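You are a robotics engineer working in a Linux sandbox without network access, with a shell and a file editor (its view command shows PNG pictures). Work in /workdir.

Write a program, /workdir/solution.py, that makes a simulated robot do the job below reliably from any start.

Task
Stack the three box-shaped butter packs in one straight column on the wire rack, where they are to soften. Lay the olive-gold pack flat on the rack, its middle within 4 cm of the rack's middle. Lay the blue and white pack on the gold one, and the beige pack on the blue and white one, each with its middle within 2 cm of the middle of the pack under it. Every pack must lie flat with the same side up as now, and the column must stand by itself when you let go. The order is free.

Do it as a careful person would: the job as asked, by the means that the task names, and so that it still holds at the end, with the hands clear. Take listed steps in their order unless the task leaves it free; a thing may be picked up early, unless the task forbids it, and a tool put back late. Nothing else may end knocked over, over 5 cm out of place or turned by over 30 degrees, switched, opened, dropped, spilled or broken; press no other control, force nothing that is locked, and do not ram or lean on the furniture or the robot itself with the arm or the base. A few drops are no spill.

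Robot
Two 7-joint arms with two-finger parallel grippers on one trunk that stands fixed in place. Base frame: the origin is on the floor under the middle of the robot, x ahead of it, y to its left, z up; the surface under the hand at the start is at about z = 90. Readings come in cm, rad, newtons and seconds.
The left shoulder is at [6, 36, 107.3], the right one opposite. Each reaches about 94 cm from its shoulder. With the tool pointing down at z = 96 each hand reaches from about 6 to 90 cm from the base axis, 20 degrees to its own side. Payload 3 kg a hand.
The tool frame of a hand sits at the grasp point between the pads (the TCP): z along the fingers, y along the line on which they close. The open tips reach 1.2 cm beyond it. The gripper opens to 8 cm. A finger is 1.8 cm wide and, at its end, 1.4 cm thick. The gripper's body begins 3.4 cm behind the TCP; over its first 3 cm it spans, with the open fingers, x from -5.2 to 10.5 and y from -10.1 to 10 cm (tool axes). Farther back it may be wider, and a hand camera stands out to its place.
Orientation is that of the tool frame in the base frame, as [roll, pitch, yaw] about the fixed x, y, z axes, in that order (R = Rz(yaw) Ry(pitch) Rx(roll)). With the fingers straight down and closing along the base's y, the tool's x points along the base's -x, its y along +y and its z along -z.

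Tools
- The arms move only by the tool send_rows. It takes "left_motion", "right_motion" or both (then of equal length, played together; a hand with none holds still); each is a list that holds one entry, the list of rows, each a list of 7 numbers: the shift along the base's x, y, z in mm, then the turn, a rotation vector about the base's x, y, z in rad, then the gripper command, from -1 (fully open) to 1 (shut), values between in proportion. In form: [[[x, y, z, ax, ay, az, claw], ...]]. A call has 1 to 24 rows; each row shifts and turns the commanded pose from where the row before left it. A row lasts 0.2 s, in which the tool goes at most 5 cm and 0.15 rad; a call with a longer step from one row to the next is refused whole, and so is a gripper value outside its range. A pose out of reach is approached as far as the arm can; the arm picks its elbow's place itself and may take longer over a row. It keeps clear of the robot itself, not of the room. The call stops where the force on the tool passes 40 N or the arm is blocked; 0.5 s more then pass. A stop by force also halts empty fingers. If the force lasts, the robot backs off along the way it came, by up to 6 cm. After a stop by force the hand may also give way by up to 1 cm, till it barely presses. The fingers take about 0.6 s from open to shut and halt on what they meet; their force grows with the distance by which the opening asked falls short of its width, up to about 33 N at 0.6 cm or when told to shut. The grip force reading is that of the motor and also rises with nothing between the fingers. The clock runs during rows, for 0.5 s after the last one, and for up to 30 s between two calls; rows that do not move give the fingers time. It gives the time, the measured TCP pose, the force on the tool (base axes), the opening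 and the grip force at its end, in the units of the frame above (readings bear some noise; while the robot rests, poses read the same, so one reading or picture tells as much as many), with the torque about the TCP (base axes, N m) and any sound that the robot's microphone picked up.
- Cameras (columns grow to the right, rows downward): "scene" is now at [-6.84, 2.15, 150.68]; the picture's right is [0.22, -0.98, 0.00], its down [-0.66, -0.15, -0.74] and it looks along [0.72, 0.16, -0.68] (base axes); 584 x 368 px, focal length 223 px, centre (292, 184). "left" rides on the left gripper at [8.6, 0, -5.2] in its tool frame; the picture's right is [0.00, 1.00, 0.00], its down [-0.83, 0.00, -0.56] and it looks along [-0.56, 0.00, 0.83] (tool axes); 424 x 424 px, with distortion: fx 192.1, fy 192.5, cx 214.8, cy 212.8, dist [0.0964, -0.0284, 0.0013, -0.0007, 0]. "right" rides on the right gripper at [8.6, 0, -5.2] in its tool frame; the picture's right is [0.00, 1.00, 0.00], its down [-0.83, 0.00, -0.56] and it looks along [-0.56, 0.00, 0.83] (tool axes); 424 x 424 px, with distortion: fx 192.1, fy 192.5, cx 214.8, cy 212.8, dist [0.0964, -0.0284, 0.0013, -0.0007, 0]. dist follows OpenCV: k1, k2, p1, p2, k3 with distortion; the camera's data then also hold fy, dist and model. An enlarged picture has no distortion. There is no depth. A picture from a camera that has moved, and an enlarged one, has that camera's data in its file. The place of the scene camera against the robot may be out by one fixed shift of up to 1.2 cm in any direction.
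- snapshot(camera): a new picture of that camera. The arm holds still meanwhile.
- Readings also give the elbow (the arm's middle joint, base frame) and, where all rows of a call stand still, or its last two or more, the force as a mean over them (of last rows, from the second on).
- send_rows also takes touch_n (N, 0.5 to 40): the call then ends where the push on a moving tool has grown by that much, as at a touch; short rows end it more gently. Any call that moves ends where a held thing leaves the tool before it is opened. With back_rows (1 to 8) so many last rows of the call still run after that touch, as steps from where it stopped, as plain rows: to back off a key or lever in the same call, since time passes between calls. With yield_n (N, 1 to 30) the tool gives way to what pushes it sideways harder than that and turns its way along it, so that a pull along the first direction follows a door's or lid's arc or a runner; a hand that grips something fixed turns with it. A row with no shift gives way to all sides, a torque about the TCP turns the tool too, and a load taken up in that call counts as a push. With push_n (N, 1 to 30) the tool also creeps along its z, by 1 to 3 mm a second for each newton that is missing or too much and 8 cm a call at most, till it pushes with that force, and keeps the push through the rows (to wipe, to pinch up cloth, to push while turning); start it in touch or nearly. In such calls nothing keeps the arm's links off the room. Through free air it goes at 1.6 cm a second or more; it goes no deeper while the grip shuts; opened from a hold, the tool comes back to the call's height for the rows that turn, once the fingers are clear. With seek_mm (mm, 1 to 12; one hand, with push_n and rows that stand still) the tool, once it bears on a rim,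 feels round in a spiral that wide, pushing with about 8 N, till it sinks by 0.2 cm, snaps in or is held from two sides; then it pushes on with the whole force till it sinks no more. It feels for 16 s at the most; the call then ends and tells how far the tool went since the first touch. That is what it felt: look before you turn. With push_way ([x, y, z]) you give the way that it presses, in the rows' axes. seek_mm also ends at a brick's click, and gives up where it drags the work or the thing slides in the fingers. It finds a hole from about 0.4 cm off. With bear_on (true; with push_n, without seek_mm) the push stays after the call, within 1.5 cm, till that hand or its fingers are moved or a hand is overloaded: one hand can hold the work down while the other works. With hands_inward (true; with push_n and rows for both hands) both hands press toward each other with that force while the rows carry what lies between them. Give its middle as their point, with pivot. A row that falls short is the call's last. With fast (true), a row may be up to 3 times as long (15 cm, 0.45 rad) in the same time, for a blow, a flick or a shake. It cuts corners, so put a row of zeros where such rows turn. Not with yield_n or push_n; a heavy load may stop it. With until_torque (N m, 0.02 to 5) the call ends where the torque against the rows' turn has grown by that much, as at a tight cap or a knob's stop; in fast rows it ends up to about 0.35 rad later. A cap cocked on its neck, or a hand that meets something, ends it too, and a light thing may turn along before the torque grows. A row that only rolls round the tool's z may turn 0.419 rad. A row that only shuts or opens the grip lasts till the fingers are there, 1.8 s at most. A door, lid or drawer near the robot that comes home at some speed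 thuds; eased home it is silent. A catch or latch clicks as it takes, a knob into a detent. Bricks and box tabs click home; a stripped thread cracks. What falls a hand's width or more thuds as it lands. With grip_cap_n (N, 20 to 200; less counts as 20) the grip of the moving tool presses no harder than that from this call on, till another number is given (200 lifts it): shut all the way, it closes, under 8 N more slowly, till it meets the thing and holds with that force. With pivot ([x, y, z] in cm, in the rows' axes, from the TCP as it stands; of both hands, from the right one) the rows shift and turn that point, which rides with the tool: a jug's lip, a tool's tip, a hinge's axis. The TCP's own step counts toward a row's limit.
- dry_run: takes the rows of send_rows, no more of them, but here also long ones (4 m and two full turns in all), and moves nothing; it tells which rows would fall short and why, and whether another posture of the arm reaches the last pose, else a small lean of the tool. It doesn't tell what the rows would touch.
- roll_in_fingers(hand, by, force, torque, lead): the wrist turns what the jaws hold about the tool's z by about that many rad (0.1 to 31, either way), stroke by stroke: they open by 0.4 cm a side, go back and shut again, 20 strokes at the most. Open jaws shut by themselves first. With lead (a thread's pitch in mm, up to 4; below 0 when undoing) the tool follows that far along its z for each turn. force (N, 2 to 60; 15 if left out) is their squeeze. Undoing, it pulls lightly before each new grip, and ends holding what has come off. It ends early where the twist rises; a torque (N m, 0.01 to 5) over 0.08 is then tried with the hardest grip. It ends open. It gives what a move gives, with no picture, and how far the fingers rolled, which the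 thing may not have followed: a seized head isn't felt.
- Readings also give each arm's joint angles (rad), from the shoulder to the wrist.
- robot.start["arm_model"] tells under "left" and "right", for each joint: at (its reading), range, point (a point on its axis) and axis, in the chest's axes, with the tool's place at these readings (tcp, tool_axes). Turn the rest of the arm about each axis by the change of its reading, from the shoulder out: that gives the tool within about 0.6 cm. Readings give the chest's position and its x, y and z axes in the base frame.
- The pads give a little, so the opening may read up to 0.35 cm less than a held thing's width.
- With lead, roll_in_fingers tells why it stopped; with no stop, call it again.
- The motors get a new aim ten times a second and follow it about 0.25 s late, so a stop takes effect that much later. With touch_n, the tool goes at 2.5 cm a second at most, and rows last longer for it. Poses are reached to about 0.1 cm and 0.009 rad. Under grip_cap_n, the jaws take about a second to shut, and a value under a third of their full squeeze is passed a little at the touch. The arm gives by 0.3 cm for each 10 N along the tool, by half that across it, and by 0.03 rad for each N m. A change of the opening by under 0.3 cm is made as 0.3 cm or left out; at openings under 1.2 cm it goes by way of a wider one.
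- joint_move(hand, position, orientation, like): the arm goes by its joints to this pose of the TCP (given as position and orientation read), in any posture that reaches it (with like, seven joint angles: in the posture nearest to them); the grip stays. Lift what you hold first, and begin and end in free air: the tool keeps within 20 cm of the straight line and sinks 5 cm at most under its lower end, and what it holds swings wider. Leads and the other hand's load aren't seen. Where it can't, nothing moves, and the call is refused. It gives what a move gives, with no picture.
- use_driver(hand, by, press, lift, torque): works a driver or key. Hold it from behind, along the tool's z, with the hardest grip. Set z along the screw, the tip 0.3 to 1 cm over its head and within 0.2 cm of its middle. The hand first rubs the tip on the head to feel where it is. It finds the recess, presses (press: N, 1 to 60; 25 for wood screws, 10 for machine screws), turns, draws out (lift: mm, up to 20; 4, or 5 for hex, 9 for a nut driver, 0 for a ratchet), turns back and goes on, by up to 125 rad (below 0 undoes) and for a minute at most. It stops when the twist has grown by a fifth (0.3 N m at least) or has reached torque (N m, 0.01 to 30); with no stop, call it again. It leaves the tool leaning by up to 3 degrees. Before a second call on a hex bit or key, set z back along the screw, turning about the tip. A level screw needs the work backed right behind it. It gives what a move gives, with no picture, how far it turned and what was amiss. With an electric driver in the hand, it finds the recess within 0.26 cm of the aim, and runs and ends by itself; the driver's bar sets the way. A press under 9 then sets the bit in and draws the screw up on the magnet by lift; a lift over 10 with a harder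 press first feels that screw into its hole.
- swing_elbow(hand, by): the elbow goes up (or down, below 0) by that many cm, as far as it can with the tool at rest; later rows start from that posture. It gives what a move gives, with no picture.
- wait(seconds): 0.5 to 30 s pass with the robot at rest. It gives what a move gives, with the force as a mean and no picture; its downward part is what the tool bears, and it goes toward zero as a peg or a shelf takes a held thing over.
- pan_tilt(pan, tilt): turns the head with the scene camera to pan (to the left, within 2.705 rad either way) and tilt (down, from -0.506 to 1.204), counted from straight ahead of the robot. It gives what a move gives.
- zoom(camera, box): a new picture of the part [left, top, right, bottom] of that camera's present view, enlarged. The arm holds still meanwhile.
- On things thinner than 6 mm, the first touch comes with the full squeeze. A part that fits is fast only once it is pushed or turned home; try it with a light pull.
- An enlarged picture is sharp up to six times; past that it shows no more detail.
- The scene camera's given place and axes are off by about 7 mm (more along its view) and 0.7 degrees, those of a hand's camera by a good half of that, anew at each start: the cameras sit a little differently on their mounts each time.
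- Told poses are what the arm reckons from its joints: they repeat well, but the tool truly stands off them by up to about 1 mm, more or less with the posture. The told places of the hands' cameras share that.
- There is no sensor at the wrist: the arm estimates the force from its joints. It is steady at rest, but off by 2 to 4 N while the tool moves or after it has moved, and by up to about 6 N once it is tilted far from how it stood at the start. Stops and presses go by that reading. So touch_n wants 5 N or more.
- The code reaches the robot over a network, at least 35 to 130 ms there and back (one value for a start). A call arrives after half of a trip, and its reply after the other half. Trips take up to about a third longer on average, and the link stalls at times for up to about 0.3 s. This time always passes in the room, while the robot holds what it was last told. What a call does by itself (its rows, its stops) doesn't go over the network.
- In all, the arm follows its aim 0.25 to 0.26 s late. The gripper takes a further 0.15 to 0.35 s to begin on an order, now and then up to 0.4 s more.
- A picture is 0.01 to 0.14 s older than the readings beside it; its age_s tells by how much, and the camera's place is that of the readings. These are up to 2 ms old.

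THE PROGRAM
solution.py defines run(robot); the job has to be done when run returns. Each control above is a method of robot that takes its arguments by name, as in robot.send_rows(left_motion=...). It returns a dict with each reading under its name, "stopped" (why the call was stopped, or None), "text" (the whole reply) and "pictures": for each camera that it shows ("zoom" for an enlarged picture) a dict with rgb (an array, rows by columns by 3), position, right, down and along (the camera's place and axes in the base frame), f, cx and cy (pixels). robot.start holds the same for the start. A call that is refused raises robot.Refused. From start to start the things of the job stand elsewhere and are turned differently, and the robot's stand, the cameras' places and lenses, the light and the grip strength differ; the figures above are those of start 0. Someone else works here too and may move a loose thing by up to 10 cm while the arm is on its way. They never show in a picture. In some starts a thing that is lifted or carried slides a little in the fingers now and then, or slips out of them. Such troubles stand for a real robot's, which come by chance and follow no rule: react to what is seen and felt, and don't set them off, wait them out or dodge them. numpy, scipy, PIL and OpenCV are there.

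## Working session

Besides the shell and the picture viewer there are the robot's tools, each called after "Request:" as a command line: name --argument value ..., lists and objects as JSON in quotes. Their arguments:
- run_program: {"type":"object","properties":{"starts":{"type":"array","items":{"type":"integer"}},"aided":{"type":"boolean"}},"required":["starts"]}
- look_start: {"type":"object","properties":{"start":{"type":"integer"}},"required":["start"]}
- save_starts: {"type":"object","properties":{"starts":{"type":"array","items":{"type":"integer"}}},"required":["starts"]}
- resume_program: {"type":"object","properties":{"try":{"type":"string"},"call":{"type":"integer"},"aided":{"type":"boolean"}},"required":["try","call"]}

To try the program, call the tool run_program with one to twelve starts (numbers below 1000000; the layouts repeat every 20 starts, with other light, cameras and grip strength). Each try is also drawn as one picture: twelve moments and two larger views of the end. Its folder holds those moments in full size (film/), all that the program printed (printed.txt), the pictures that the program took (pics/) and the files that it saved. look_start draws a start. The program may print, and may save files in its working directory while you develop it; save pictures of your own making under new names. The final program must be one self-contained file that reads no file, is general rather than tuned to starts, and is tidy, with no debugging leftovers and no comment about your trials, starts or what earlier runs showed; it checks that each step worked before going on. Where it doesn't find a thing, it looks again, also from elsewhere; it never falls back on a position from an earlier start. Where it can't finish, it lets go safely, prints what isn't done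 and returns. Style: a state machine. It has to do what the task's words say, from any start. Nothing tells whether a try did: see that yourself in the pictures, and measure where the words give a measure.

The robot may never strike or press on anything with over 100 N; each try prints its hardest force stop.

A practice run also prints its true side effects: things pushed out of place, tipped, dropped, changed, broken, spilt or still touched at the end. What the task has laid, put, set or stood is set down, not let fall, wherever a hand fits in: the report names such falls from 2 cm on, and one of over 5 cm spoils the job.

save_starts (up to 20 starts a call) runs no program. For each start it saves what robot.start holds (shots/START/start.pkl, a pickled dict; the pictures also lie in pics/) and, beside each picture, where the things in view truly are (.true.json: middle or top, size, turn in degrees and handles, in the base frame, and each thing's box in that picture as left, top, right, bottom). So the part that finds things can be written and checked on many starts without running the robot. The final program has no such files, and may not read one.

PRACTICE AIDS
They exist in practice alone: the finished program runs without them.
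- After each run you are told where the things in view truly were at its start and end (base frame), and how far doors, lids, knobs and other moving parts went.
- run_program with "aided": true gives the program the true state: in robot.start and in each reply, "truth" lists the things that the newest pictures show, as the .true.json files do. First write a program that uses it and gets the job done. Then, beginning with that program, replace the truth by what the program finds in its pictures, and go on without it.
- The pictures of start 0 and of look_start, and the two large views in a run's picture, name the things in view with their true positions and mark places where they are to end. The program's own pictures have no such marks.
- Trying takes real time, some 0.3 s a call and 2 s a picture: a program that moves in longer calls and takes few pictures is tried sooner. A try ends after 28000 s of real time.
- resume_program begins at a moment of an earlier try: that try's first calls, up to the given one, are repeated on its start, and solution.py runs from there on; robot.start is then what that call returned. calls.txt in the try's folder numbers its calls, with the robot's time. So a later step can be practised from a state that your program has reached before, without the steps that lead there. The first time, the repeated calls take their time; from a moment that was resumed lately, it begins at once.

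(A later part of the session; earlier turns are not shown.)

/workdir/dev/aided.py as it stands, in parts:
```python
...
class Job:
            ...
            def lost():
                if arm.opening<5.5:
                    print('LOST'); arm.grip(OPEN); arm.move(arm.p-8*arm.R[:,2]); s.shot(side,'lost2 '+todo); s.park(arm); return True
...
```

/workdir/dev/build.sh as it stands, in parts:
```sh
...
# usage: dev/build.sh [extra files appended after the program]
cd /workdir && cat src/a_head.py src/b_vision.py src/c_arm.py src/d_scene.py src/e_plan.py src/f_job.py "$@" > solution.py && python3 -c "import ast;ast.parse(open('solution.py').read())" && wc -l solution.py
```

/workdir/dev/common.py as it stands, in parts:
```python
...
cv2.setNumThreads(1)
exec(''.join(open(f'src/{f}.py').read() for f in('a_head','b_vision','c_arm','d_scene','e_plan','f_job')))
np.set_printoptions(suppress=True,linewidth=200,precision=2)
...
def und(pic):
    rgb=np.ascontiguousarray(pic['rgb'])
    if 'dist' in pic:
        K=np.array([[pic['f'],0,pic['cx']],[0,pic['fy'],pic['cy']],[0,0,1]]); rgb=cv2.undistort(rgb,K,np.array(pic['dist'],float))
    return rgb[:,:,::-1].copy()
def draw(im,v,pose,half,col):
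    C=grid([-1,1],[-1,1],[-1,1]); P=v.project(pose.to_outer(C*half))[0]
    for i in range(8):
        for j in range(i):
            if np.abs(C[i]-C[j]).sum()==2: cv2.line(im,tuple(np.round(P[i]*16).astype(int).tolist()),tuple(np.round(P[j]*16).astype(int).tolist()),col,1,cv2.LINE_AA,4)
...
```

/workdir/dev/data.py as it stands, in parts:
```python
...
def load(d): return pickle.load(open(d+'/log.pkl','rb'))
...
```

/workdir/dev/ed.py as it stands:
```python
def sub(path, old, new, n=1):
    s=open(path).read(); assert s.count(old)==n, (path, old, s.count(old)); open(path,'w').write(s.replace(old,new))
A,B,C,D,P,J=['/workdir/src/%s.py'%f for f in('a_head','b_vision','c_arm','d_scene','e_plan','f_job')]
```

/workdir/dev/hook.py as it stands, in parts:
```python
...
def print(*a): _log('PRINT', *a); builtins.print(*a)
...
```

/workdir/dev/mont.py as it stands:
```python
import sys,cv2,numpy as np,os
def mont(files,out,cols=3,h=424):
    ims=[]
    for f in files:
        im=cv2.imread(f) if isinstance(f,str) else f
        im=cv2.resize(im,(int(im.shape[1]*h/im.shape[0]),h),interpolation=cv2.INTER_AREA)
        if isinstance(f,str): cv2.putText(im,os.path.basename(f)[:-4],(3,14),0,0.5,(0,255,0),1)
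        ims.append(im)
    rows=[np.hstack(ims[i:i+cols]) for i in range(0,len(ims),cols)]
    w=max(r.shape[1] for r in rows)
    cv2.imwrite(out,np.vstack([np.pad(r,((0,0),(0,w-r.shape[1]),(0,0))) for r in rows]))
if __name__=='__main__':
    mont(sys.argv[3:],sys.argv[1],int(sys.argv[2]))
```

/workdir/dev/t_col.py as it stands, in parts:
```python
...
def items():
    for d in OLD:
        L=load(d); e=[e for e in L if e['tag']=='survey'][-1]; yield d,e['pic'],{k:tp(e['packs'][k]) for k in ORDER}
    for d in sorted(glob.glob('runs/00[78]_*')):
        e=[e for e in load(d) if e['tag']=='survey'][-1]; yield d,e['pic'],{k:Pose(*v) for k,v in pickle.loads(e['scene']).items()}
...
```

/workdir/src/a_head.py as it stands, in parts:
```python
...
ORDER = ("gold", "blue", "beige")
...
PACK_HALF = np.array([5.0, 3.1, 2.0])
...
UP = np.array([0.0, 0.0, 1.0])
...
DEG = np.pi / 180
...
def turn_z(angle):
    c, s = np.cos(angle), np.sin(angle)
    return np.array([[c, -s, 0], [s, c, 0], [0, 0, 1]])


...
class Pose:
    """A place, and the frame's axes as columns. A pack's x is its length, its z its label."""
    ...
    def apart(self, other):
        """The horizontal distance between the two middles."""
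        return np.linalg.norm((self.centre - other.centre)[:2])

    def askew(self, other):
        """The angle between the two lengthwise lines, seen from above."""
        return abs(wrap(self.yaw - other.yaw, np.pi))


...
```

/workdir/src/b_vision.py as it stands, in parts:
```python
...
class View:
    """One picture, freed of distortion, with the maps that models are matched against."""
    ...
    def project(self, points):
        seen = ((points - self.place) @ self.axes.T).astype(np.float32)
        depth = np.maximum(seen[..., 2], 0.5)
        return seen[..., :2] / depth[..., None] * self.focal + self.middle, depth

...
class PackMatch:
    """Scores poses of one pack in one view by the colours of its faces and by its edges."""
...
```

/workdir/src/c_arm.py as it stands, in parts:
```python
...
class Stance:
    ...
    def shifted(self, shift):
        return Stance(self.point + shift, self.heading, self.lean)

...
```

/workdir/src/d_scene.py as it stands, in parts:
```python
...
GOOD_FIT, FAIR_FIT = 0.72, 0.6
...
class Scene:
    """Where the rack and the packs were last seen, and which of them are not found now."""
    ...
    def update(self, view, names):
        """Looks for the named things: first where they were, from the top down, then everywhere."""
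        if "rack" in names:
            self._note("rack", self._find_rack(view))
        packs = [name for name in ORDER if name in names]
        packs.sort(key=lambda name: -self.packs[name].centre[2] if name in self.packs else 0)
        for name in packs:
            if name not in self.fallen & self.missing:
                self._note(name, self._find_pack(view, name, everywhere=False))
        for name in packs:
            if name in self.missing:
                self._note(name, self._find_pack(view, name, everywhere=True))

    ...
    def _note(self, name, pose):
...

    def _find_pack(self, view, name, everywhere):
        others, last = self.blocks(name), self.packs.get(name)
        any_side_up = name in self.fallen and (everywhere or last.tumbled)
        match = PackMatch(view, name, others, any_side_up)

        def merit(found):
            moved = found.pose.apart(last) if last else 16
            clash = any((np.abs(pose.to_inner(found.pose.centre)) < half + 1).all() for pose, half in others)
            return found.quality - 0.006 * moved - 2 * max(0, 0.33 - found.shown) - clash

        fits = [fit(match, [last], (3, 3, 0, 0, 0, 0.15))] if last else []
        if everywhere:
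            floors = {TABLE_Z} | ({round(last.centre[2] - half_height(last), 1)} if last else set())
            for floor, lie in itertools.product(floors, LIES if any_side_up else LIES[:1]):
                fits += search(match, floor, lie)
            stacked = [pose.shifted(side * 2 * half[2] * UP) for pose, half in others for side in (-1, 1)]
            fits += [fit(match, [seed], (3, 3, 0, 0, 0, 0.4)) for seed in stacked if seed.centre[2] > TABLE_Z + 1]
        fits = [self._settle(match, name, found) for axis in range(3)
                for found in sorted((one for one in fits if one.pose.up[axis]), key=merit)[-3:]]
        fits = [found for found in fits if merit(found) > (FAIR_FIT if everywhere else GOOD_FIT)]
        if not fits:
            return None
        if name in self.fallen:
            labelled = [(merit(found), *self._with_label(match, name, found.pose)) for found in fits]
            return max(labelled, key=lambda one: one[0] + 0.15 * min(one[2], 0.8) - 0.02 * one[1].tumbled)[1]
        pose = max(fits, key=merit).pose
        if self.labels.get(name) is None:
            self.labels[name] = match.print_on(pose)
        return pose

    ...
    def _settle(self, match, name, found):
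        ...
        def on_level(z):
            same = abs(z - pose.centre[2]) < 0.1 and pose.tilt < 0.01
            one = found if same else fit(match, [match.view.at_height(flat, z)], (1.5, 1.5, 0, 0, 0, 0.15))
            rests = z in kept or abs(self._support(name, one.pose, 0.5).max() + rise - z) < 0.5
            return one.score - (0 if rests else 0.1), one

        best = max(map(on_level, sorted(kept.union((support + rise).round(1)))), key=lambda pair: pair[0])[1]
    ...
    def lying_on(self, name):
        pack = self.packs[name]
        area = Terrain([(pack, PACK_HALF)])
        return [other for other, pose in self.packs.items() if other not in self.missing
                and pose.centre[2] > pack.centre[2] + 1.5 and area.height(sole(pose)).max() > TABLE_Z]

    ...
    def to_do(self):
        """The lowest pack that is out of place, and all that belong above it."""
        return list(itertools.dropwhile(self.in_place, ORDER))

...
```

```bash
cd /workdir && cat dev/data.py; cat > dev/t_show.py <<'EOF'
from common import *
import sys
d=sys.argv[1]; L=load(d); ims=[]
for i in map(int,sys.argv[2:]):
    e=L[i]; v=View(e['pic'],e['shift'],e['turn']); im=und(e['pic'])
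    T={k:Pose(*p) for k,p in pickle.loads(e['scene']).items()}
    c=v.project(T['gold'].centre[None]+3*UP)[0][0].astype(int)
    im2=im.copy()
    for k,col in zip(ORDER,((0,255,255),(255,0,0),(0,0,255))): draw(im2,v,T[k],PACK_HALF,col)
    x0,y0=max(c[0]-90,0),max(c[1]-90,0)
    crop=lambda a: cv2.resize(a[y0:y0+180,x0:x0+180],(540,540),interpolation=cv2.INTER_CUBIC)
    ims.append(np.vstack([crop(im),crop(im2)]))
cv2.imwrite('/tmp/show.png',np.hstack(ims))
EOF
cd /workdir && OMP_NUM_THREADS=1 python3 dev/t_show.py runs/024_start307 13 18 23
```

```text
import pickle,glob,numpy as np,cv2,sys
sys.path.insert(0,'/workdir/dev')
from mont import mont
def load(d): return pickle.load(open(d+'/log.pkl','rb'))
def bgr(e,t=''):
    im=e['pic']['rgb'][:,:,::-1].copy(); cv2.putText(im,t+e['tag'],(3,14),0,0.5,(0,255,0),1); return im
from scipy.spatial.transform import Rotation
HALF=np.array([5,3.1,2.])
def proj(p,P):
    d=np.asarray(P)-p['position']; z=d@p['along']; x=d@p['right']/z; y=d@p['down']/z
    if 'dist' in p:
        k1,k2,p1,p2,k3=p['dist']; r=x*x+y*y; f=1+k1*r+k2*r*r
        x,y=x*f+2*p1*x*y+p2*(r+2*x*x),y*f+p1*(r+2*y*y)+2*p2*x*y
    return np.stack([x*p['f']+p['cx'],y*p.get('fy',p['f'])+p['cy']],-1)
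def alldata(pat='runs/00[34]_*'):
    for d in sorted(glob.glob(pat)):
        if glob.glob(d+'/log.pkl'):
            for i,e in enumerate(load(d)): yield d,i,e
```

View /tmp/show.png

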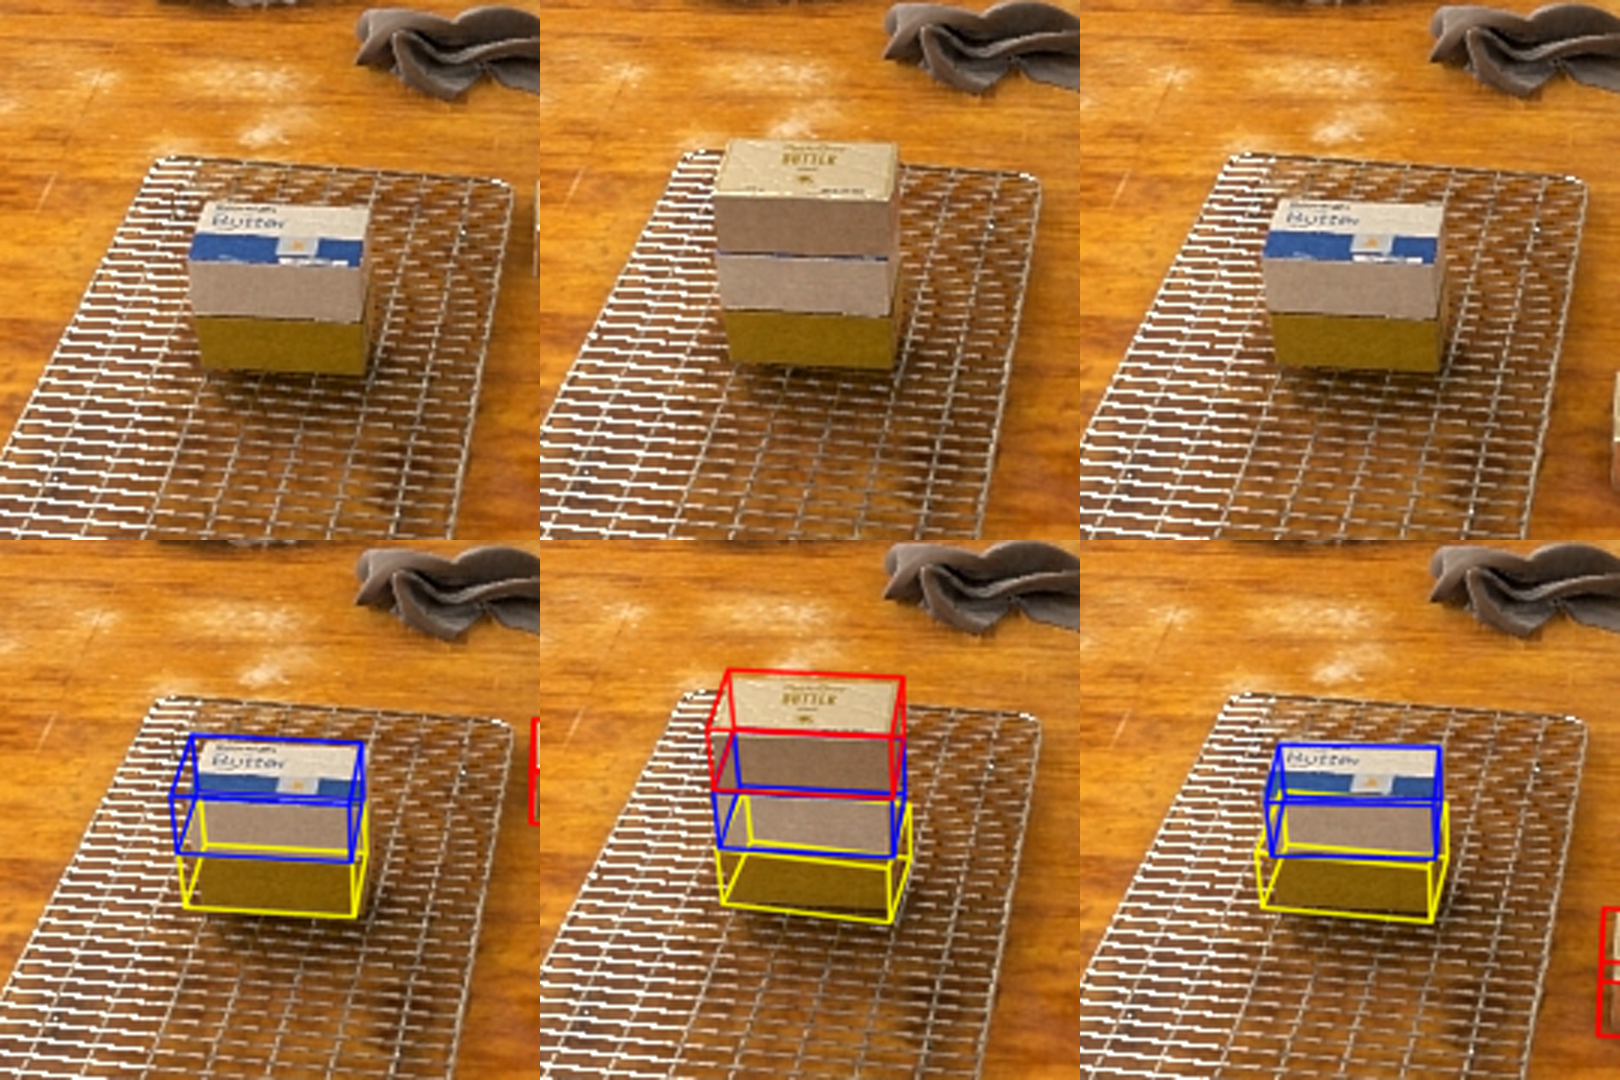

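```bash
cd /workdir && nproc && cat > dev/t_jit.py <<'EOF'
from common import *
import sys
N=int(sys.argv[2]) if len(sys.argv)>2 else 3
def P(p): return f'({p.centre[0]:.1f},{p.centre[1]:.1f},{p.centre[2]:.1f} y{p.yaw/DEG:.0f} t{p.tilt/DEG:.0f})'
def one(d):
    out=[];n=0;L=load(d);rng=np.random.default_rng(1)
    for i,e in enumerate(L):
        if e['tag']!='survey' or not e['scene'] or i<4 or L[i-1]['tag']!='align': continue
        T={k:Pose(*v) for k,v in pickle.loads(e['scene']).items()}
        s=Scene(); s.rack=T['rack']; s.packs={k:T[k] for k in ORDER}; s.missing=set(); before=s.to_do()
        if len(before)>1: continue
        v=View(e['pic'],e['shift'],e['turn'])
        for r in range(N):
            s=Scene(); s.rack=T['rack']; s.missing=set()
            s.packs={k:Pose(T[k].centre+rng.normal(size=3)*(.15,.15,0),turn_z(rng.normal()*1.5*DEG)@T[k].axes) for k in ORDER}
            s.update(v,ORDER); n+=1
            if s.to_do()!=before or s.missing: out.append((d,i,before,s.to_do(),s.missing,{k:P(T[k])+'>'+P(s.packs[k]) for k in ORDER}))
    return n,out
if __name__=='__main__':
    R=mp.Pool(2).map(one,sorted(sum((glob.glob(p) for p in sys.argv[1].split(',')),[])),1)
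    print(sum(r[0] for r in R),'surveys',sum(len(r[1]) for r in R),'changed')
    for r in R:
        for o in r[1]: print(*o)
EOF
time OMP_NUM_THREADS=1 python3 dev/t_jit.py 'runs/024_*,runs/016_*' 4
```

```text
2
192 surveys 5 changed
runs/024_start307 18 [] ['gold', 'blue', 'beige'] {'gold'} {'gold': '(68.1,14.2,93.8 y85 t0)>(68.1,14.4,93.8 y83 t0)', 'blue': '(68.7,14.3,97.8 y90 t0)>(73.6,15.4,93.8 y93 t0)', 'beige': '(68.7,14.3,101.8 y90 t0)>(68.2,14.2,101.8 y94 t0)'}
runs/024_start307 18 [] ['gold', 'blue', 'beige'] {'gold'} {'gold': '(68.1,14.2,93.8 y85 t0)>(68.1,14.3,93.8 y83 t0)', 'blue': '(68.7,14.3,97.8 y90 t0)>(73.6,15.4,93.8 y93 t0)', 'beige': '(68.7,14.3,101.8 y90 t0)>(68.2,14.2,101.8 y94 t0)'}
runs/024_start307 18 [] ['blue', 'beige'] set() {'gold': '(68.1,14.2,93.8 y85 t0)>(68.1,14.7,93.8 y87 t0)', 'blue': '(68.7,14.3,97.8 y90 t0)>(73.6,15.4,93.8 y93 t0)', 'beige': '(68.7,14.3,101.8 y90 t0)>(68.2,14.2,101.8 y94 t0)'}
runs/024_start307 18 [] ['blue', 'beige'] set() {'gold': '(68.1,14.2,93.8 y85 t0)>(68.1,14.7,93.8 y87 t0)', 'blue': '(68.7,14.3,97.8 y90 t0)>(73.6,15.4,93.8 y93 t0)', 'beige': '(68.7,14.3,101.8 y90 t0)>(68.2,14.2,101.8 y94 t0)'}
runs/024_start307 43 [] ['gold', 'blue', 'beige'] {'gold'} {'gold': '(68.1,14.6,93.8 y88 t0)>(67.9,14.6,93.8 y88 t0)', 'blue': '(68.6,15.1,97.8 y89 t0)>(73.6,15.4,93.8 y92 t0)', 'beige': '(68.6,15.1,101.8 y89 t0)>(68.2,14.3,101.8 y95 t0)'}
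real	1m55.330s
user	3m42.083s
sys	0m1.583s
```

```bash
cd /workdir && cat > /tmp/m.py <<'EOF'
import glob,re
for d in sorted(glob.glob('runs/016_*')+glob.glob('runs/024_*')+glob.glob('runs/00[789]_*')):
    try: t=open(d+'/log.txt').read()
    except: continue
    last=t.rsplit('SURVEY',1)[1]
    f=lambda n:[m for m in re.findall(r'fit %s n1 \(([^)]*)\) s(\S+) q(\S+) v(\S+)'%n,last)][:1]
    print(d[5:],*[(n,*x[0][1:]) for n in('beige','blue','gold') for x in [f(n)] if x], last.count('n20'))
EOF
python3 /tmp/m.py
```

```text
007_start0 ('beige', '0.75', '0.81', '0.83') ('blue', '0.61', '0.82', '0.50') ('gold', '0.59', '0.82', '0.40') 0
007_start8 ('beige', '0.72', '0.80', '0.75') ('blue', '0.55', '0.79', '0.23') ('gold', '0.58', '0.75', '0.54') 7
008_start11 ('beige', '0.72', '0.78', '0.84') ('blue', '0.57', '0.80', '0.36') ('gold', '0.58', '0.81', '0.44') 0
008_start14 ('beige', '0.78', '0.82', '0.90') ('blue', '0.57', '0.79', '0.49') ('gold', '0.57', '0.82', '0.39') 0
008_start18 ('beige', '0.57', '0.60', '0.95') ('blue', '0.59', '0.74', '0.57') ('gold', '0.55', '0.59', '0.86') 23
008_start2 ('beige', '0.80', '0.81', '1.00') ('blue', '0.57', '0.80', '0.40') ('gold', '0.56', '0.72', '0.40') 6
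008_start6 ('beige', '0.73', '0.77', '0.90') ('blue', '0.55', '0.75', '0.35') ('gold', '0.57', '0.81', '0.40') 0
008_start7 ('beige', '0.73', '0.77', '0.90') ('blue', '0.56', '0.78', '0.35') ('gold', '0.59', '0.83', '0.44') 0
009_start101 ('beige', '0.83', '0.86', '1.00') ('blue', '0.57', '0.82', '0.41') ('gold', '0.56', '0.69', '0.59') 8
009_start103 ('beige', '0.79', '0.82', '1.00') ('blue', '0.58', '0.80', '0.47') ('gold', '0.57', '0.84', '0.38') 0
009_start104 ('beige', '0.82', '0.84', '1.00') ('blue', '0.58', '0.80', '0.38') ('gold', '0.58', '0.78', '0.49') 0
009_start105 ('beige', '0.76', '0.80', '0.95') ('blue', '0.55', '0.75', '0.35') ('gold', '0.57', '0.76', '0.39') 0
009_start109 ('beige', '0.75', '0.79', '0.91') ('blue', '0.56', '0.78', '0.36') ('gold', '0.56', '0.77', '0.49') 0
009_start110 ('beige', '0.74', '0.81', '0.78') ('blue', '0.54', '0.69', '0.45') ('gold', '0.52', '0.57', '0.84') 11
009_start112 ('beige', '0.77', '0.82', '0.90') ('blue', '0.57', '0.76', '0.40') ('gold', '0.58', '0.79', '0.47') 0
009_start113 ('beige', '0.79', '0.84', '0.93') ('blue', '0.57', '0.83', '0.39') ('gold', '0.57', '0.84', '0.37') 0
009_start115 ('beige', '0.78', '0.81', '0.90') ('blue', '0.58', '0.83', '0.35') ('gold', '0.58', '0.80', '0.46') 0
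009_start116 ('beige', '0.81', '0.84', '0.98') ('blue', '0.59', '0.84', '0.37') ('gold', '0.59', '0.81', '0.47') 0
009_start117 ('beige', '0.76', '0.81', '0.96') ('blue', '0.56', '0.74', '0.48') ('gold', '0.56', '0.79', '0.45') 0
009_start119 ('beige', '0.82', '0.85', '1.00') ('blue', '0.57', '0.80', '0.39') ('gold', '0.57', '0.79', '0.52') 0
016_start200 ('beige', '0.75', '0.83', '0.80') ('blue', '0.58', '0.81', '0.34') ('gold', '0.62', '0.81', '0.40') 0
016_start202 ('beige', '0.78', '0.82', '0.90') ('blue', '0.59', '0.80', '0.54') ('gold', '0.58', '0.75', '0.43') 0
016_start206 ('beige', '0.74', '0.78', '0.91') ('blue', '0.56', '0.74', '0.50') ('gold', '0.56', '0.71', '0.58') 6
016_start207 ('beige', '0.74', '0.78', '1.00') ('blue', '0.56', '0.78', '0.35') ('gold', '0.58', '0.73', '0.61') 0
016_start208 ('beige', '0.79', '0.82', '1.00') ('blue', '0.56', '0.80', '0.39') ('gold', '0.56', '0.66', '0.60') 8
016_start211 ('beige', '0.74', '0.80', '0.88') ('blue', '0.54', '0.80', '0.26') ('gold', '0.54', '0.60', '0.80') 15
016_start214 ('beige', '0.80', '0.83', '0.90') ('blue', '0.56', '0.84', '0.32') ('gold', '0.58', '0.81', '0.44') 0
016_start216 ('beige', '0.79', '0.83', '0.89') ('blue', '0.59', '0.86', '0.36') ('gold', '0.60', '0.81', '0.48') 0
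016_start217 ('beige', '0.79', '0.84', '0.89') ('blue', '0.57', '0.78', '0.48') ('gold', '0.59', '0.81', '0.46') 0
016_start218 ('beige', '0.77', '0.85', '0.75') ('blue', '0.52', '0.67', '0.34') ('gold', '0.59', '0.65', '0.84') 16
024_start300 ('beige', '0.80', '0.84', '0.98') ('blue', '0.58', '0.83', '0.40') ('gold', '0.57', '0.74', '0.40') 0
024_start301 ('beige', '0.82', '0.86', '0.94') ('blue', '0.57', '0.83', '0.39') ('gold', '0.57', '0.83', '0.36') 0
024_start302 ('beige', '0.78', '0.82', '0.90') ('blue', '0.56', '0.73', '0.43') ('gold', '0.56', '0.75', '0.41') 0
024_start303 ('beige', '0.84', '0.85', '1.00') ('blue', '0.58', '0.82', '0.40') ('gold', '0.58', '0.85', '0.37') 0
024_start304 ('beige', '0.75', '0.81', '0.86') ('blue', '0.55', '0.80', '0.20') ('gold', '0.55', '0.60', '0.83') 9
024_start305 ('beige', '0.77', '0.84', '0.76') ('blue', '0.53', '0.68', '0.22') ('gold', '0.54', '0.59', '0.84') 15
024_start306 ('beige', '0.81', '0.84', '0.96') ('blue', '0.60', '0.81', '0.40') ('gold', '0.58', '0.82', '0.46') 0
024_start307 ('beige', '0.76', '0.79', '1.00') ('blue', '0.55', '0.77', '0.35') ('gold', '0.57', '0.75', '0.50') 0
024_start308 ('beige', '0.74', '0.80', '1.00') ('blue', '0.56', '0.80', '0.37') ('gold', '0.56', '0.73', '0.56') 0
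024_start309 ('beige', '0.74', '0.78', '1.00') ('blue', '0.54', '0.75', '0.34') ('gold', '0.55', '0.82', '0.35') 0
024_start310 ('beige', '0.77', '0.82', '0.90') ('blue', '0.55', '0.76', '0.35') ('gold', '0.57', '0.76', '0.47') 0
024_start311 ('beige', '0.78', '0.84', '0.93') ('blue', '0.56', '0.81', '0.32') ('gold', '0.58', '0.82', '0.47') 0
```

```bash
cd /workdir && ls runs/024_start307 runs/024_start307/film; head -c 600 runs/024_start307/printed.txt; ls runs/024_start307/pics | head -8; ls runs/024_start307/pics | grep -c true
```

```text
runs/024_start307:
calls.txt
film
film.png
log.pkl
log.txt
pics
printed.txt
solution.py

runs/024_start307/film:
00_0s.png
01_23s.png
02_42s.png
03_58s.png
04_74s.png
05_94s.png
06_105s.png
07_125s.png
08_150s.png
09_181s.png
10_217s.png
11_253s.png
The gold pack is set down at x = 68.7, y = 15.0.
The blue pack is set down at x = 68.7, y = 15.2.
The beige pack is set down at x = 68.7, y = 14.3.
The beige pack is set down at x = 61.0, y = -5.0.
The beige pack is set down at x = 68.6, y = 15.2.
The beige pack is set down at x = 61.1, y = -5.0.
The beige pack is set down at x = 68.6, y = 15.1.
The column stands on the rack.
000_left.json
000_left.png
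000_right.json
000_right.png
000_scene.json
000_scene.png
002_scene.json
002_scene.png
0
```

```bash
cd /workdir && cat > dev/t_col.py <<'EOF'
from common import *
import sys
N=int(sys.argv[2]) if len(sys.argv)>2 else 2
def P(p): return f'({p.centre[0]:.1f},{p.centre[1]:.1f},{p.centre[2]:.1f} y{p.yaw/DEG:.0f} t{p.tilt/DEG:.0f})'
_fp=Scene._find_pack; C=Counter()
def fp(self,view,name,everywhere):
    C['e']+=everywhere; return _fp(self,view,name,everywhere)
Scene._find_pack=fp
def one(d):
    out=[];L=load(d);rng=np.random.default_rng(1)
    for i,e in enumerate(L):
        if e['tag']!='survey' or not e['scene'] or i<4 or L[i-1]['tag']!='align': continue
        T={k:Pose(*v) for k,v in pickle.loads(e['scene']).items()}
        s=Scene(); s.rack=T['rack']; s.packs={k:T[k] for k in ORDER}; s.missing=set(); before=s.to_do()
        if len(before)>1: continue
        v=View(e['pic'],e['shift'],e['turn'])
        for r in range(N):
            s=Scene(); s.rack=T['rack']; s.missing=set(); C.clear()
            s.packs={k:Pose(T[k].centre+rng.normal(size=3)*(.2,.2,0),turn_z(rng.normal()*1.5*DEG)@T[k].axes) for k in ORDER}
            s.update(v,ORDER); K=ORDER[:3-len(before)]
            out.append((d,i,len(K),C['e'],s.to_do()!=before or bool(s.missing),max(s.packs[a].apart(s.packs[b]) for a,b in itertools.pairwise(K)),max(s.packs[a].askew(s.packs[b])/DEG for a,b in itertools.pairwise(K)),{k:P(s.packs[k]) for k in ORDER}))
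    return out
if __name__=='__main__':
    R=sum(mp.Pool(2).map(one,sorted(sum((glob.glob(p) for p in sys.argv[1].split(',')),[])),1),[])
    for k in(2,3):
        Q=[r for r in R if r[2]==k]
        print(k,'packs:',len(Q),'surveys; searched',sum(r[3]>0 for r in Q),'changed',sum(r[4] for r in Q),'apart 50/90/100',np.percentile([r[5] for r in Q],[50,90,100]),'askew',np.percentile([r[6] for r in Q],[50,90,100]))
    for r in R:
        if r[4] or r[5]>1.1 or r[6]>11: print(*r)
EOF
time OMP_NUM_THREADS=1 python3 dev/t_col.py 'runs/024_*,runs/016_*,runs/009_*' 2
```

```text
2 packs: 72 surveys; searched 3 changed 0 apart 50/90/100 [0.4  0.61 0.81] askew [ 0.28  2.25 12.62]
3 packs: 72 surveys; searched 36 changed 9 apart 50/90/100 [0.5  5.37 6.3 ] askew [ 3.03  8.83 13.18]
runs/009_start117 18 3 2 True 6.257703579688276 3.148002451722421 {'gold': '(73.2,12.2,93.8 y57 t0)', 'blue': '(78.9,12.7,93.8 y61 t0)', 'beige': '(72.7,11.8,101.8 y58 t0)'}
runs/009_start119 16 3 2 True 5.413540482435759 5.032789747587446 {'gold': '(65.2,13.4,93.8 y87 t0)', 'blue': '(70.6,14.1,93.8 y-88 t0)', 'beige': '(65.3,13.0,101.8 y95 t0)'}
runs/016_start207 22 3 2 False 0.3949239472768756 13.176161363707438 {'gold': '(67.9,15.2,93.8 y90 t0)', 'blue': '(68.1,15.2,97.8 y85 t0)', 'beige': '(67.7,15.3,101.8 y99 t0)'}
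runs/016_start207 22 3 2 True 5.816755081478473 3.462788465931256 {'gold': '(67.5,15.3,93.8 y-91 t0)', 'blue': '(73.2,16.4,93.8 y92 t0)', 'beige': '(67.8,15.1,101.8 y95 t0)'}
runs/016_start208 20 3 2 True 4.92944124305861 1.7072139447944732 {'gold': '(57.5,16.6,94.8 y93 t13)', 'blue': '(62.3,17.6,93.8 y94 t0)', 'beige': '(57.7,16.1,101.8 y96 t0)'}
runs/016_start214 17 3 0 False 0.4118445308323515 12.055824972048923 {'gold': '(63.0,18.6,93.8 y-93 t0)', 'blue': '(62.7,18.9,97.8 y-81 t0)', 'beige': '(62.6,18.5,101.8 y90 t0)'}
runs/016_start218 24 2 0 False 0.38428481263566894 12.623261918030988 {'gold': '(63.1,21.6,93.8 y-92 t0)', 'blue': '(62.8,21.8,97.8 y-79 t0)', 'beige': '(82.3,-5.0,92.0 y89 t0)'}
runs/024_start302 15 3 2 True 6.011633483800304 7.46839096094259 {'gold': '(69.8,18.8,93.8 y88 t0)', 'blue': '(75.8,19.4,93.8 y96 t0)', 'beige': '(70.1,19.2,101.8 y93 t0)'}
runs/024_start306 15 3 2 True 5.72926181007953 3.8104099361899664 {'gold': '(64.7,16.3,93.8 y67 t0)', 'blue': '(70.3,17.6,93.8 y70 t0)', 'beige': '(65.4,16.6,101.8 y67 t0)'}
runs/024_start307 18 3 2 True 6.29500072023023 8.832057854373627 {'gold': '(67.5,13.8,93.8 y84 t0)', 'blue': '(73.6,15.4,93.8 y93 t0)', 'beige': '(68.2,14.2,101.8 y94 t0)'}
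runs/024_start307 18 3 2 True 5.8615489156936595 8.04448340963772 {'gold': '(68.0,13.9,93.8 y85 t0)', 'blue': '(73.6,15.4,93.8 y93 t0)', 'beige': '(68.2,14.2,101.8 y94 t0)'}
runs/024_start307 43 3 2 True 5.523848760093934 5.344482297819875 {'gold': '(68.1,14.7,93.8 y87 t0)', 'blue': '(73.6,15.4,93.8 y92 t0)', 'beige': '(68.2,14.3,101.8 y94 t0)'}
runs/024_start307 43 3 0 False 0.24179495876968843 12.59097914261916 {'gold': '(68.2,14.1,93.8 y82 t0)', 'blue': '(68.0,14.2,97.8 y95 t0)', 'beige': '(68.1,14.3,101.8 y93 t0)'}
runs/024_start308 22 3 2 False 0.3679689420071718 12.227817287290964 {'gold': '(56.3,17.1,93.8 y86 t0)', 'blue': '(56.7,17.0,97.8 y86 t0)', 'beige': '(56.4,16.9,101.8 y98 t0)'}
runs/024_start311 16 3 0 False 0.4010524278908239 11.482956915310071 {'gold': '(62.3,17.5,93.8 y86 t0)', 'blue': '(61.9,17.6,97.8 y98 t0)', 'beige': '(62.0,17.2,101.8 y97 t0)'}
real	1m41.103s
user	3m14.447s
sys	0m1.559s
```

```bash
cd /workdir && cp -r src src_v24 && cat > /tmp/e.py <<'EOF'
exec(open('dev/ed.py').read())
D='src/d_scene.py'
sub(D, '''        for name in packs:
            if name not in self.fallen & self.missing:
                self._note(name, self._find_pack(view, name, everywhere=False))
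        for name in packs:
''', '''        lost = set()
        for name in packs:
            pose = None if name in self.fallen & self.missing else self._find_pack(view, name, everywhere=False)
            if pose:
                self._note(name, pose)
            else:
                lost.add(name)
        self.missing |= lost
        for name in packs:
''')
sub(D, '''        match = PackMatch(view, name, others, any_side_up)
''', '''        nearby = last is not None and not everywhere
        covered = nearby and bool(self.lying_on(name))
        hiding = [(pose, half) for pose, half in others if not nearby or pose.centre[2] > last.centre[2] - 3]
        match = PackMatch(view, name, hiding, any_side_up)
''')
sub(D, '''- 2 * max(0, 0.33 - found.shown) - clash''', '''- 2 * max(0, (0.2 if covered else 0.33) - found.shown) - clash''')
sub(D, '''(FAIR_FIT if everywhere else GOOD_FIT)]''', '''(FAIR_FIT if everywhere or covered else GOOD_FIT)]''')
sub(D, '''            return one.score - (0 if rests else 0.1), one
''', '''            return one.score - (0 if rests else 0.1) - (0.006 * one.pose.apart(last) if kept else 0), one
''')
EOF
python3 /tmp/e.py; time OMP_NUM_THREADS=1 python3 dev/t_col.py 'runs/024_*,runs/016_*,runs/009_*' 2
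```

```text
2 packs: 72 surveys; searched 0 changed 0 apart 50/90/100 [0.42 0.78 0.91] askew [0.08 1.09 6.85]
3 packs: 72 surveys; searched 0 changed 0 apart 50/90/100 [0.46 0.84 0.96] askew [1.16 5.38 7.28]
real	0m45.382s
user	1m27.412s
sys	0m0.747s
```

```bash
cd /workdir && cat > /tmp/e.py <<'EOF'
exec(open('dev/ed.py').read())
D='src/d_scene.py'
sub(D, '''        lost = set()
        for name in packs:
            pose = None if name in self.fallen & self.missing else self._find_pack(view, name, everywhere=False)
            if pose:
                self._note(name, pose)
            else:
                lost.add(name)
        self.missing |= lost
''', '''        lost = self.missing & self.fallen | (set(packs) - set(self.packs))
        for name in (name for name in packs if name not in lost):
            pose = self._find_pack(view, name, covered=not lost.issuperset(self.lying_on(name)))
            if pose:
                self._note(name, pose)
            else:
                lost.add(name)
        self.missing |= lost
''')
sub(D, '''    def _find_pack(self, view, name, everywhere):
''', '''    def _find_pack(self, view, name, everywhere=False, covered=False):
        """The pack's pose, or None. Less has to show of a pack that is covered by another."""
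''')
sub(D, '''        nearby = last is not None and not everywhere
        covered = nearby and bool(self.lying_on(name))
        hiding = [(pose, half) for pose, half in others if not nearby or pose.centre[2] > last.centre[2] - 3]
''', '''        hiding = [(pose, half) for pose, half in others if everywhere or pose.centre[2] > last.centre[2] - 3]
''')
EOF
python3 /tmp/e.py
sed -i 's/def fp(self,view,name,everywhere):/def fp(self,view,name,everywhere=False,**k):/; s/_fp(self,view,name,everywhere)/_fp(self,view,name,everywhere,**k)/' dev/t_col.py
sed -i "s#open(f'src/{f}.py')#open(f'{__import__(\"os\").environ.get(\"SRC\",\"src\")}/{f}.py')#" dev/common.py
cat > dev/t_wrong.py <<'EOF'
from common import *
import sys
def P(p): return f'({p.centre[0]:.1f},{p.centre[1]:.1f},{p.centre[2]:.1f} y{p.yaw/DEG:.0f} t{p.tilt/DEG:.0f})'
def one(d):
    out=[];L=load(d);rng=np.random.default_rng(1)
    for i,e in enumerate(L):
        if e['tag']!='survey' or not e['scene'] or i<4 or L[i-1]['tag']!='align': continue
        T={k:Pose(*v) for k,v in pickle.loads(e['scene']).items()}
        s=Scene(); s.rack=T['rack']; s.packs={k:T[k] for k in ORDER}; s.missing=set(); before=s.to_do()
        if len(before)==3: continue
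        v=View(e['pic'],e['shift'],e['turn']); s.update(v,ORDER); ref=dict(s.packs); n=3-len(before)
        if s.missing or s.to_do()!=before: continue
        for mode in ('more','shift'):
            if mode=='more' and n==3: continue
            s=Scene(); s.rack=T['rack']; s.missing=set(); s.packs=dict(ref)
            if mode=='more':
                for j in range(n,3): s.packs[ORDER[j]]=ref['gold'].shifted(4*j*UP)
            else:
                sh=turn_z(rng.uniform(0,6.3))[:,0]*rng.uniform(2,10)
                for j in range(n): s.packs[ORDER[j]]=ref[ORDER[j]].shifted(sh)
            s.update(v,ORDER)
            bad=[k for k in ORDER if k not in s.missing and np.linalg.norm(s.packs[k].centre-ref[k].centre)>1.3]
            out.append((mode,n,bool(bad),bool(s.missing),d,i,{k:P(ref[k])+'>'+P(s.packs[k]) for k in bad},s.missing))
    return out
if __name__=='__main__':
    R=sum(mp.Pool(2).map(one,sorted(sum((glob.glob(p) for p in sys.argv[1].split(',')),[])),1),[])
    for key in sorted({r[:2] for r in R}):
        Q=[r for r in R if r[:2]==key]; print(key,len(Q),'wrong',sum(r[2] for r in Q),'missing',sum(r[3] for r in Q))
    for r in R:
        if r[2] or r[3]: print(*r)
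EOF
export OMP_NUM_THREADS=1; time python3 dev/t_wrong.py 'runs/024_*,runs/016_*'; echo OLD; SRC=src_v24 python3 dev/t_wrong.py 'runs/024_*,runs/016_*' | head -5
```

```text
('more', 1) 22 wrong 2 missing 0
('more', 2) 24 wrong 0 missing 0
('shift', 1) 22 wrong 0 missing 0
('shift', 2) 24 wrong 2 missing 2
('shift', 3) 24 wrong 1 missing 3
shift 2 True True runs/016_start200 12 {'blue': '(76.4,15.5,97.8 y-90 t0)>(82.5,16.6,93.8 y-91 t0)'} {'gold'}
more 1 True False runs/016_start208 9 {'beige': '(71.5,-5.0,92.0 y91 t0)>(64.5,18.5,95.5 y-77 t41)'} set()
shift 3 False True runs/016_start208 20 {} {'blue'}
shift 3 False True runs/016_start211 22 {} {'blue'}
more 1 True False runs/016_start218 12 {'beige': '(82.4,-5.0,92.0 y89 t0)>(69.9,23.2,97.0 y43 t40)'} set()
shift 3 True False runs/024_start305 15 {'blue': '(69.6,15.2,97.8 y90 t0)>(71.2,13.6,97.8 y5 t0)'} set()
shift 2 True True runs/024_start308 18 {'blue': '(56.6,17.2,97.8 y90 t0)>(61.1,18.4,93.8 y91 t0)'} {'gold'}
shift 3 False True runs/024_start308 22 {} {'blue'}
OLD
('more', 1) 22 wrong 1 missing 0
('more', 2) 24 wrong 0 missing 0
('shift', 1) 22 wrong 0 missing 0
('shift', 2) 24 wrong 1 missing 1
('shift', 3) 22 wrong 3 missing 2
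real	2m11.378s
user	4m13.711s
sys	0m1.442s
```

```bash
cd /workdir && export OMP_NUM_THREADS=1; python3 dev/t_col.py 'runs/024_*,runs/016_*,runs/009_*' 3; cat dev/t_fall.py
```

```text
2 packs: 108 surveys; searched 0 changed 0 apart 50/90/100 [0.43 0.79 0.94] askew [0.07 1.1  6.85]
3 packs: 108 surveys; searched 0 changed 0 apart 50/90/100 [0.45 0.77 0.99] askew [1.29 5.09 7.71]
from common import *
import sys
def P(p): return 'None' if p is None else f'({p.centre[0]:.1f},{p.centre[1]:.1f},{p.centre[2]:.1f} y{p.yaw/DEG:.0f} t{p.tilt/DEG:.0f} up{p.up.astype(int).tolist()})'
def one(d):
    out=[];L=load(d);labels={};seen=set()
    for i,e in enumerate(L[:-1]):
        if e['tag']!='survey' or not L[i+1]['scene'] or 'turn' not in e: continue
        T={k:Pose(*v) for k,v in pickle.loads(L[i+1]['scene']).items()}
        if len(T)<4: continue
        v=View(e['pic'],e['shift'],e['turn'])
        if not labels: labels={k:PackMatch(v,k).print_on(T[k]) for k in ORDER}; first=T; continue
        tr=[t for t in (e.get('truth') or []) if t['name']=='butter pack' and 'centre' in t]
        for j,k in enumerate(ORDER):
            c,tilt=(np.array(tr[j]['centre']),tr[j]['tilt']) if len(tr)==3 else (T[k].centre,T[k].tilt/DEG)
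            if e.get('truth') and len(tr)!=3: continue
            if np.linalg.norm(c-first[k].centre)<2 and tilt<5 or np.linalg.norm((c-T['rack'].centre)[:2])<3: continue
            key=(k,*(c/1.5).round(),round(tilt/20))
            if key in seen: continue
            seen.add(key)
            s=Scene(); s.rack=T['rack']; s.packs={k:T[k] for k in ORDER}; s.missing=set(); s.labels=dict(labels)
            s.note_fall(k,Pose.flat(*c[:2]+(2,3 if tilt<45 else 7),100,np.pi/2)); s.update(v,[k]); p=None if k in s.missing else s.packs[k]
            if tilt<45: ok=p is not None and not p.tumbled
            elif tilt>135: ok=p is not None and p.up[2]==-1
            else: ok=p is not None and p.up[2]==0
            ok=ok and p.apart(Pose(c,np.eye(3)))<2.2 and abs(p.centre[2]-c[2])<1.2
            out.append((ok,k,tilt>45,f'{d[5:]}:{i} {k} true {c.round(1)} t{tilt:.0f} got {P(p)}'))
    return out
if __name__=='__main__':
    R=sum(mp.Pool(2).map(one,sorted(x for a in sys.argv[1:] for x in glob.glob(a) if glob.glob(x+'/log.pkl')),1),[])
    print({(k,t):(sum(bool(r[0]) for r in R if r[1:3]==(k,t)),sum(r[1:3]==(k,t) for r in R)) for k in ORDER for t in(False,True)})
    for r in R:
        if not r[0]: print(r[3])
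```

```bash
cd /workdir && export OMP_NUM_THREADS=1; time python3 dev/t_fall.py 'runs/02[0-4]_*' | cut -c1-200; echo OLD; SRC=src_v24 python3 dev/t_fall.py 'runs/02[0-4]_*' | head -1
```

```text
{('gold', False): (15, 15), ('gold', True): (4, 4), ('blue', False): (16, 19), ('blue', True): (7, 7), ('beige', False): (18, 19), ('beige', True): (15, 15)}
020_start103:34 beige true [68.7 -9.8 92. ] t0 got (68.7,-9.8,92.0 y-92 t0 up[0, 0, -1])
022_start112:10 blue true [70.  -0.2 93.2] t14 got (71.4,0.7,92.0 y73 t0 up[0, 0, 1])
024_start303:16 blue true [67.1 10.1 93.8] t0 got (62.1,9.5,97.8 y93 t0 up[0, 0, 1])
024_start307:18 blue true [73.6 15.4 93.8] t0 got (68.0,14.0,97.8 y88 t0 up[0, 0, 1])
OLD
{('gold', False): (15, 15), ('gold', True): (4, 4), ('blue', False): (16, 19), ('blue', True): (7, 7), ('beige', False): (18, 19), ('beige', True): (15, 15)}
real	1m42.702s
user	3m20.367s
sys	0m1.579s
```

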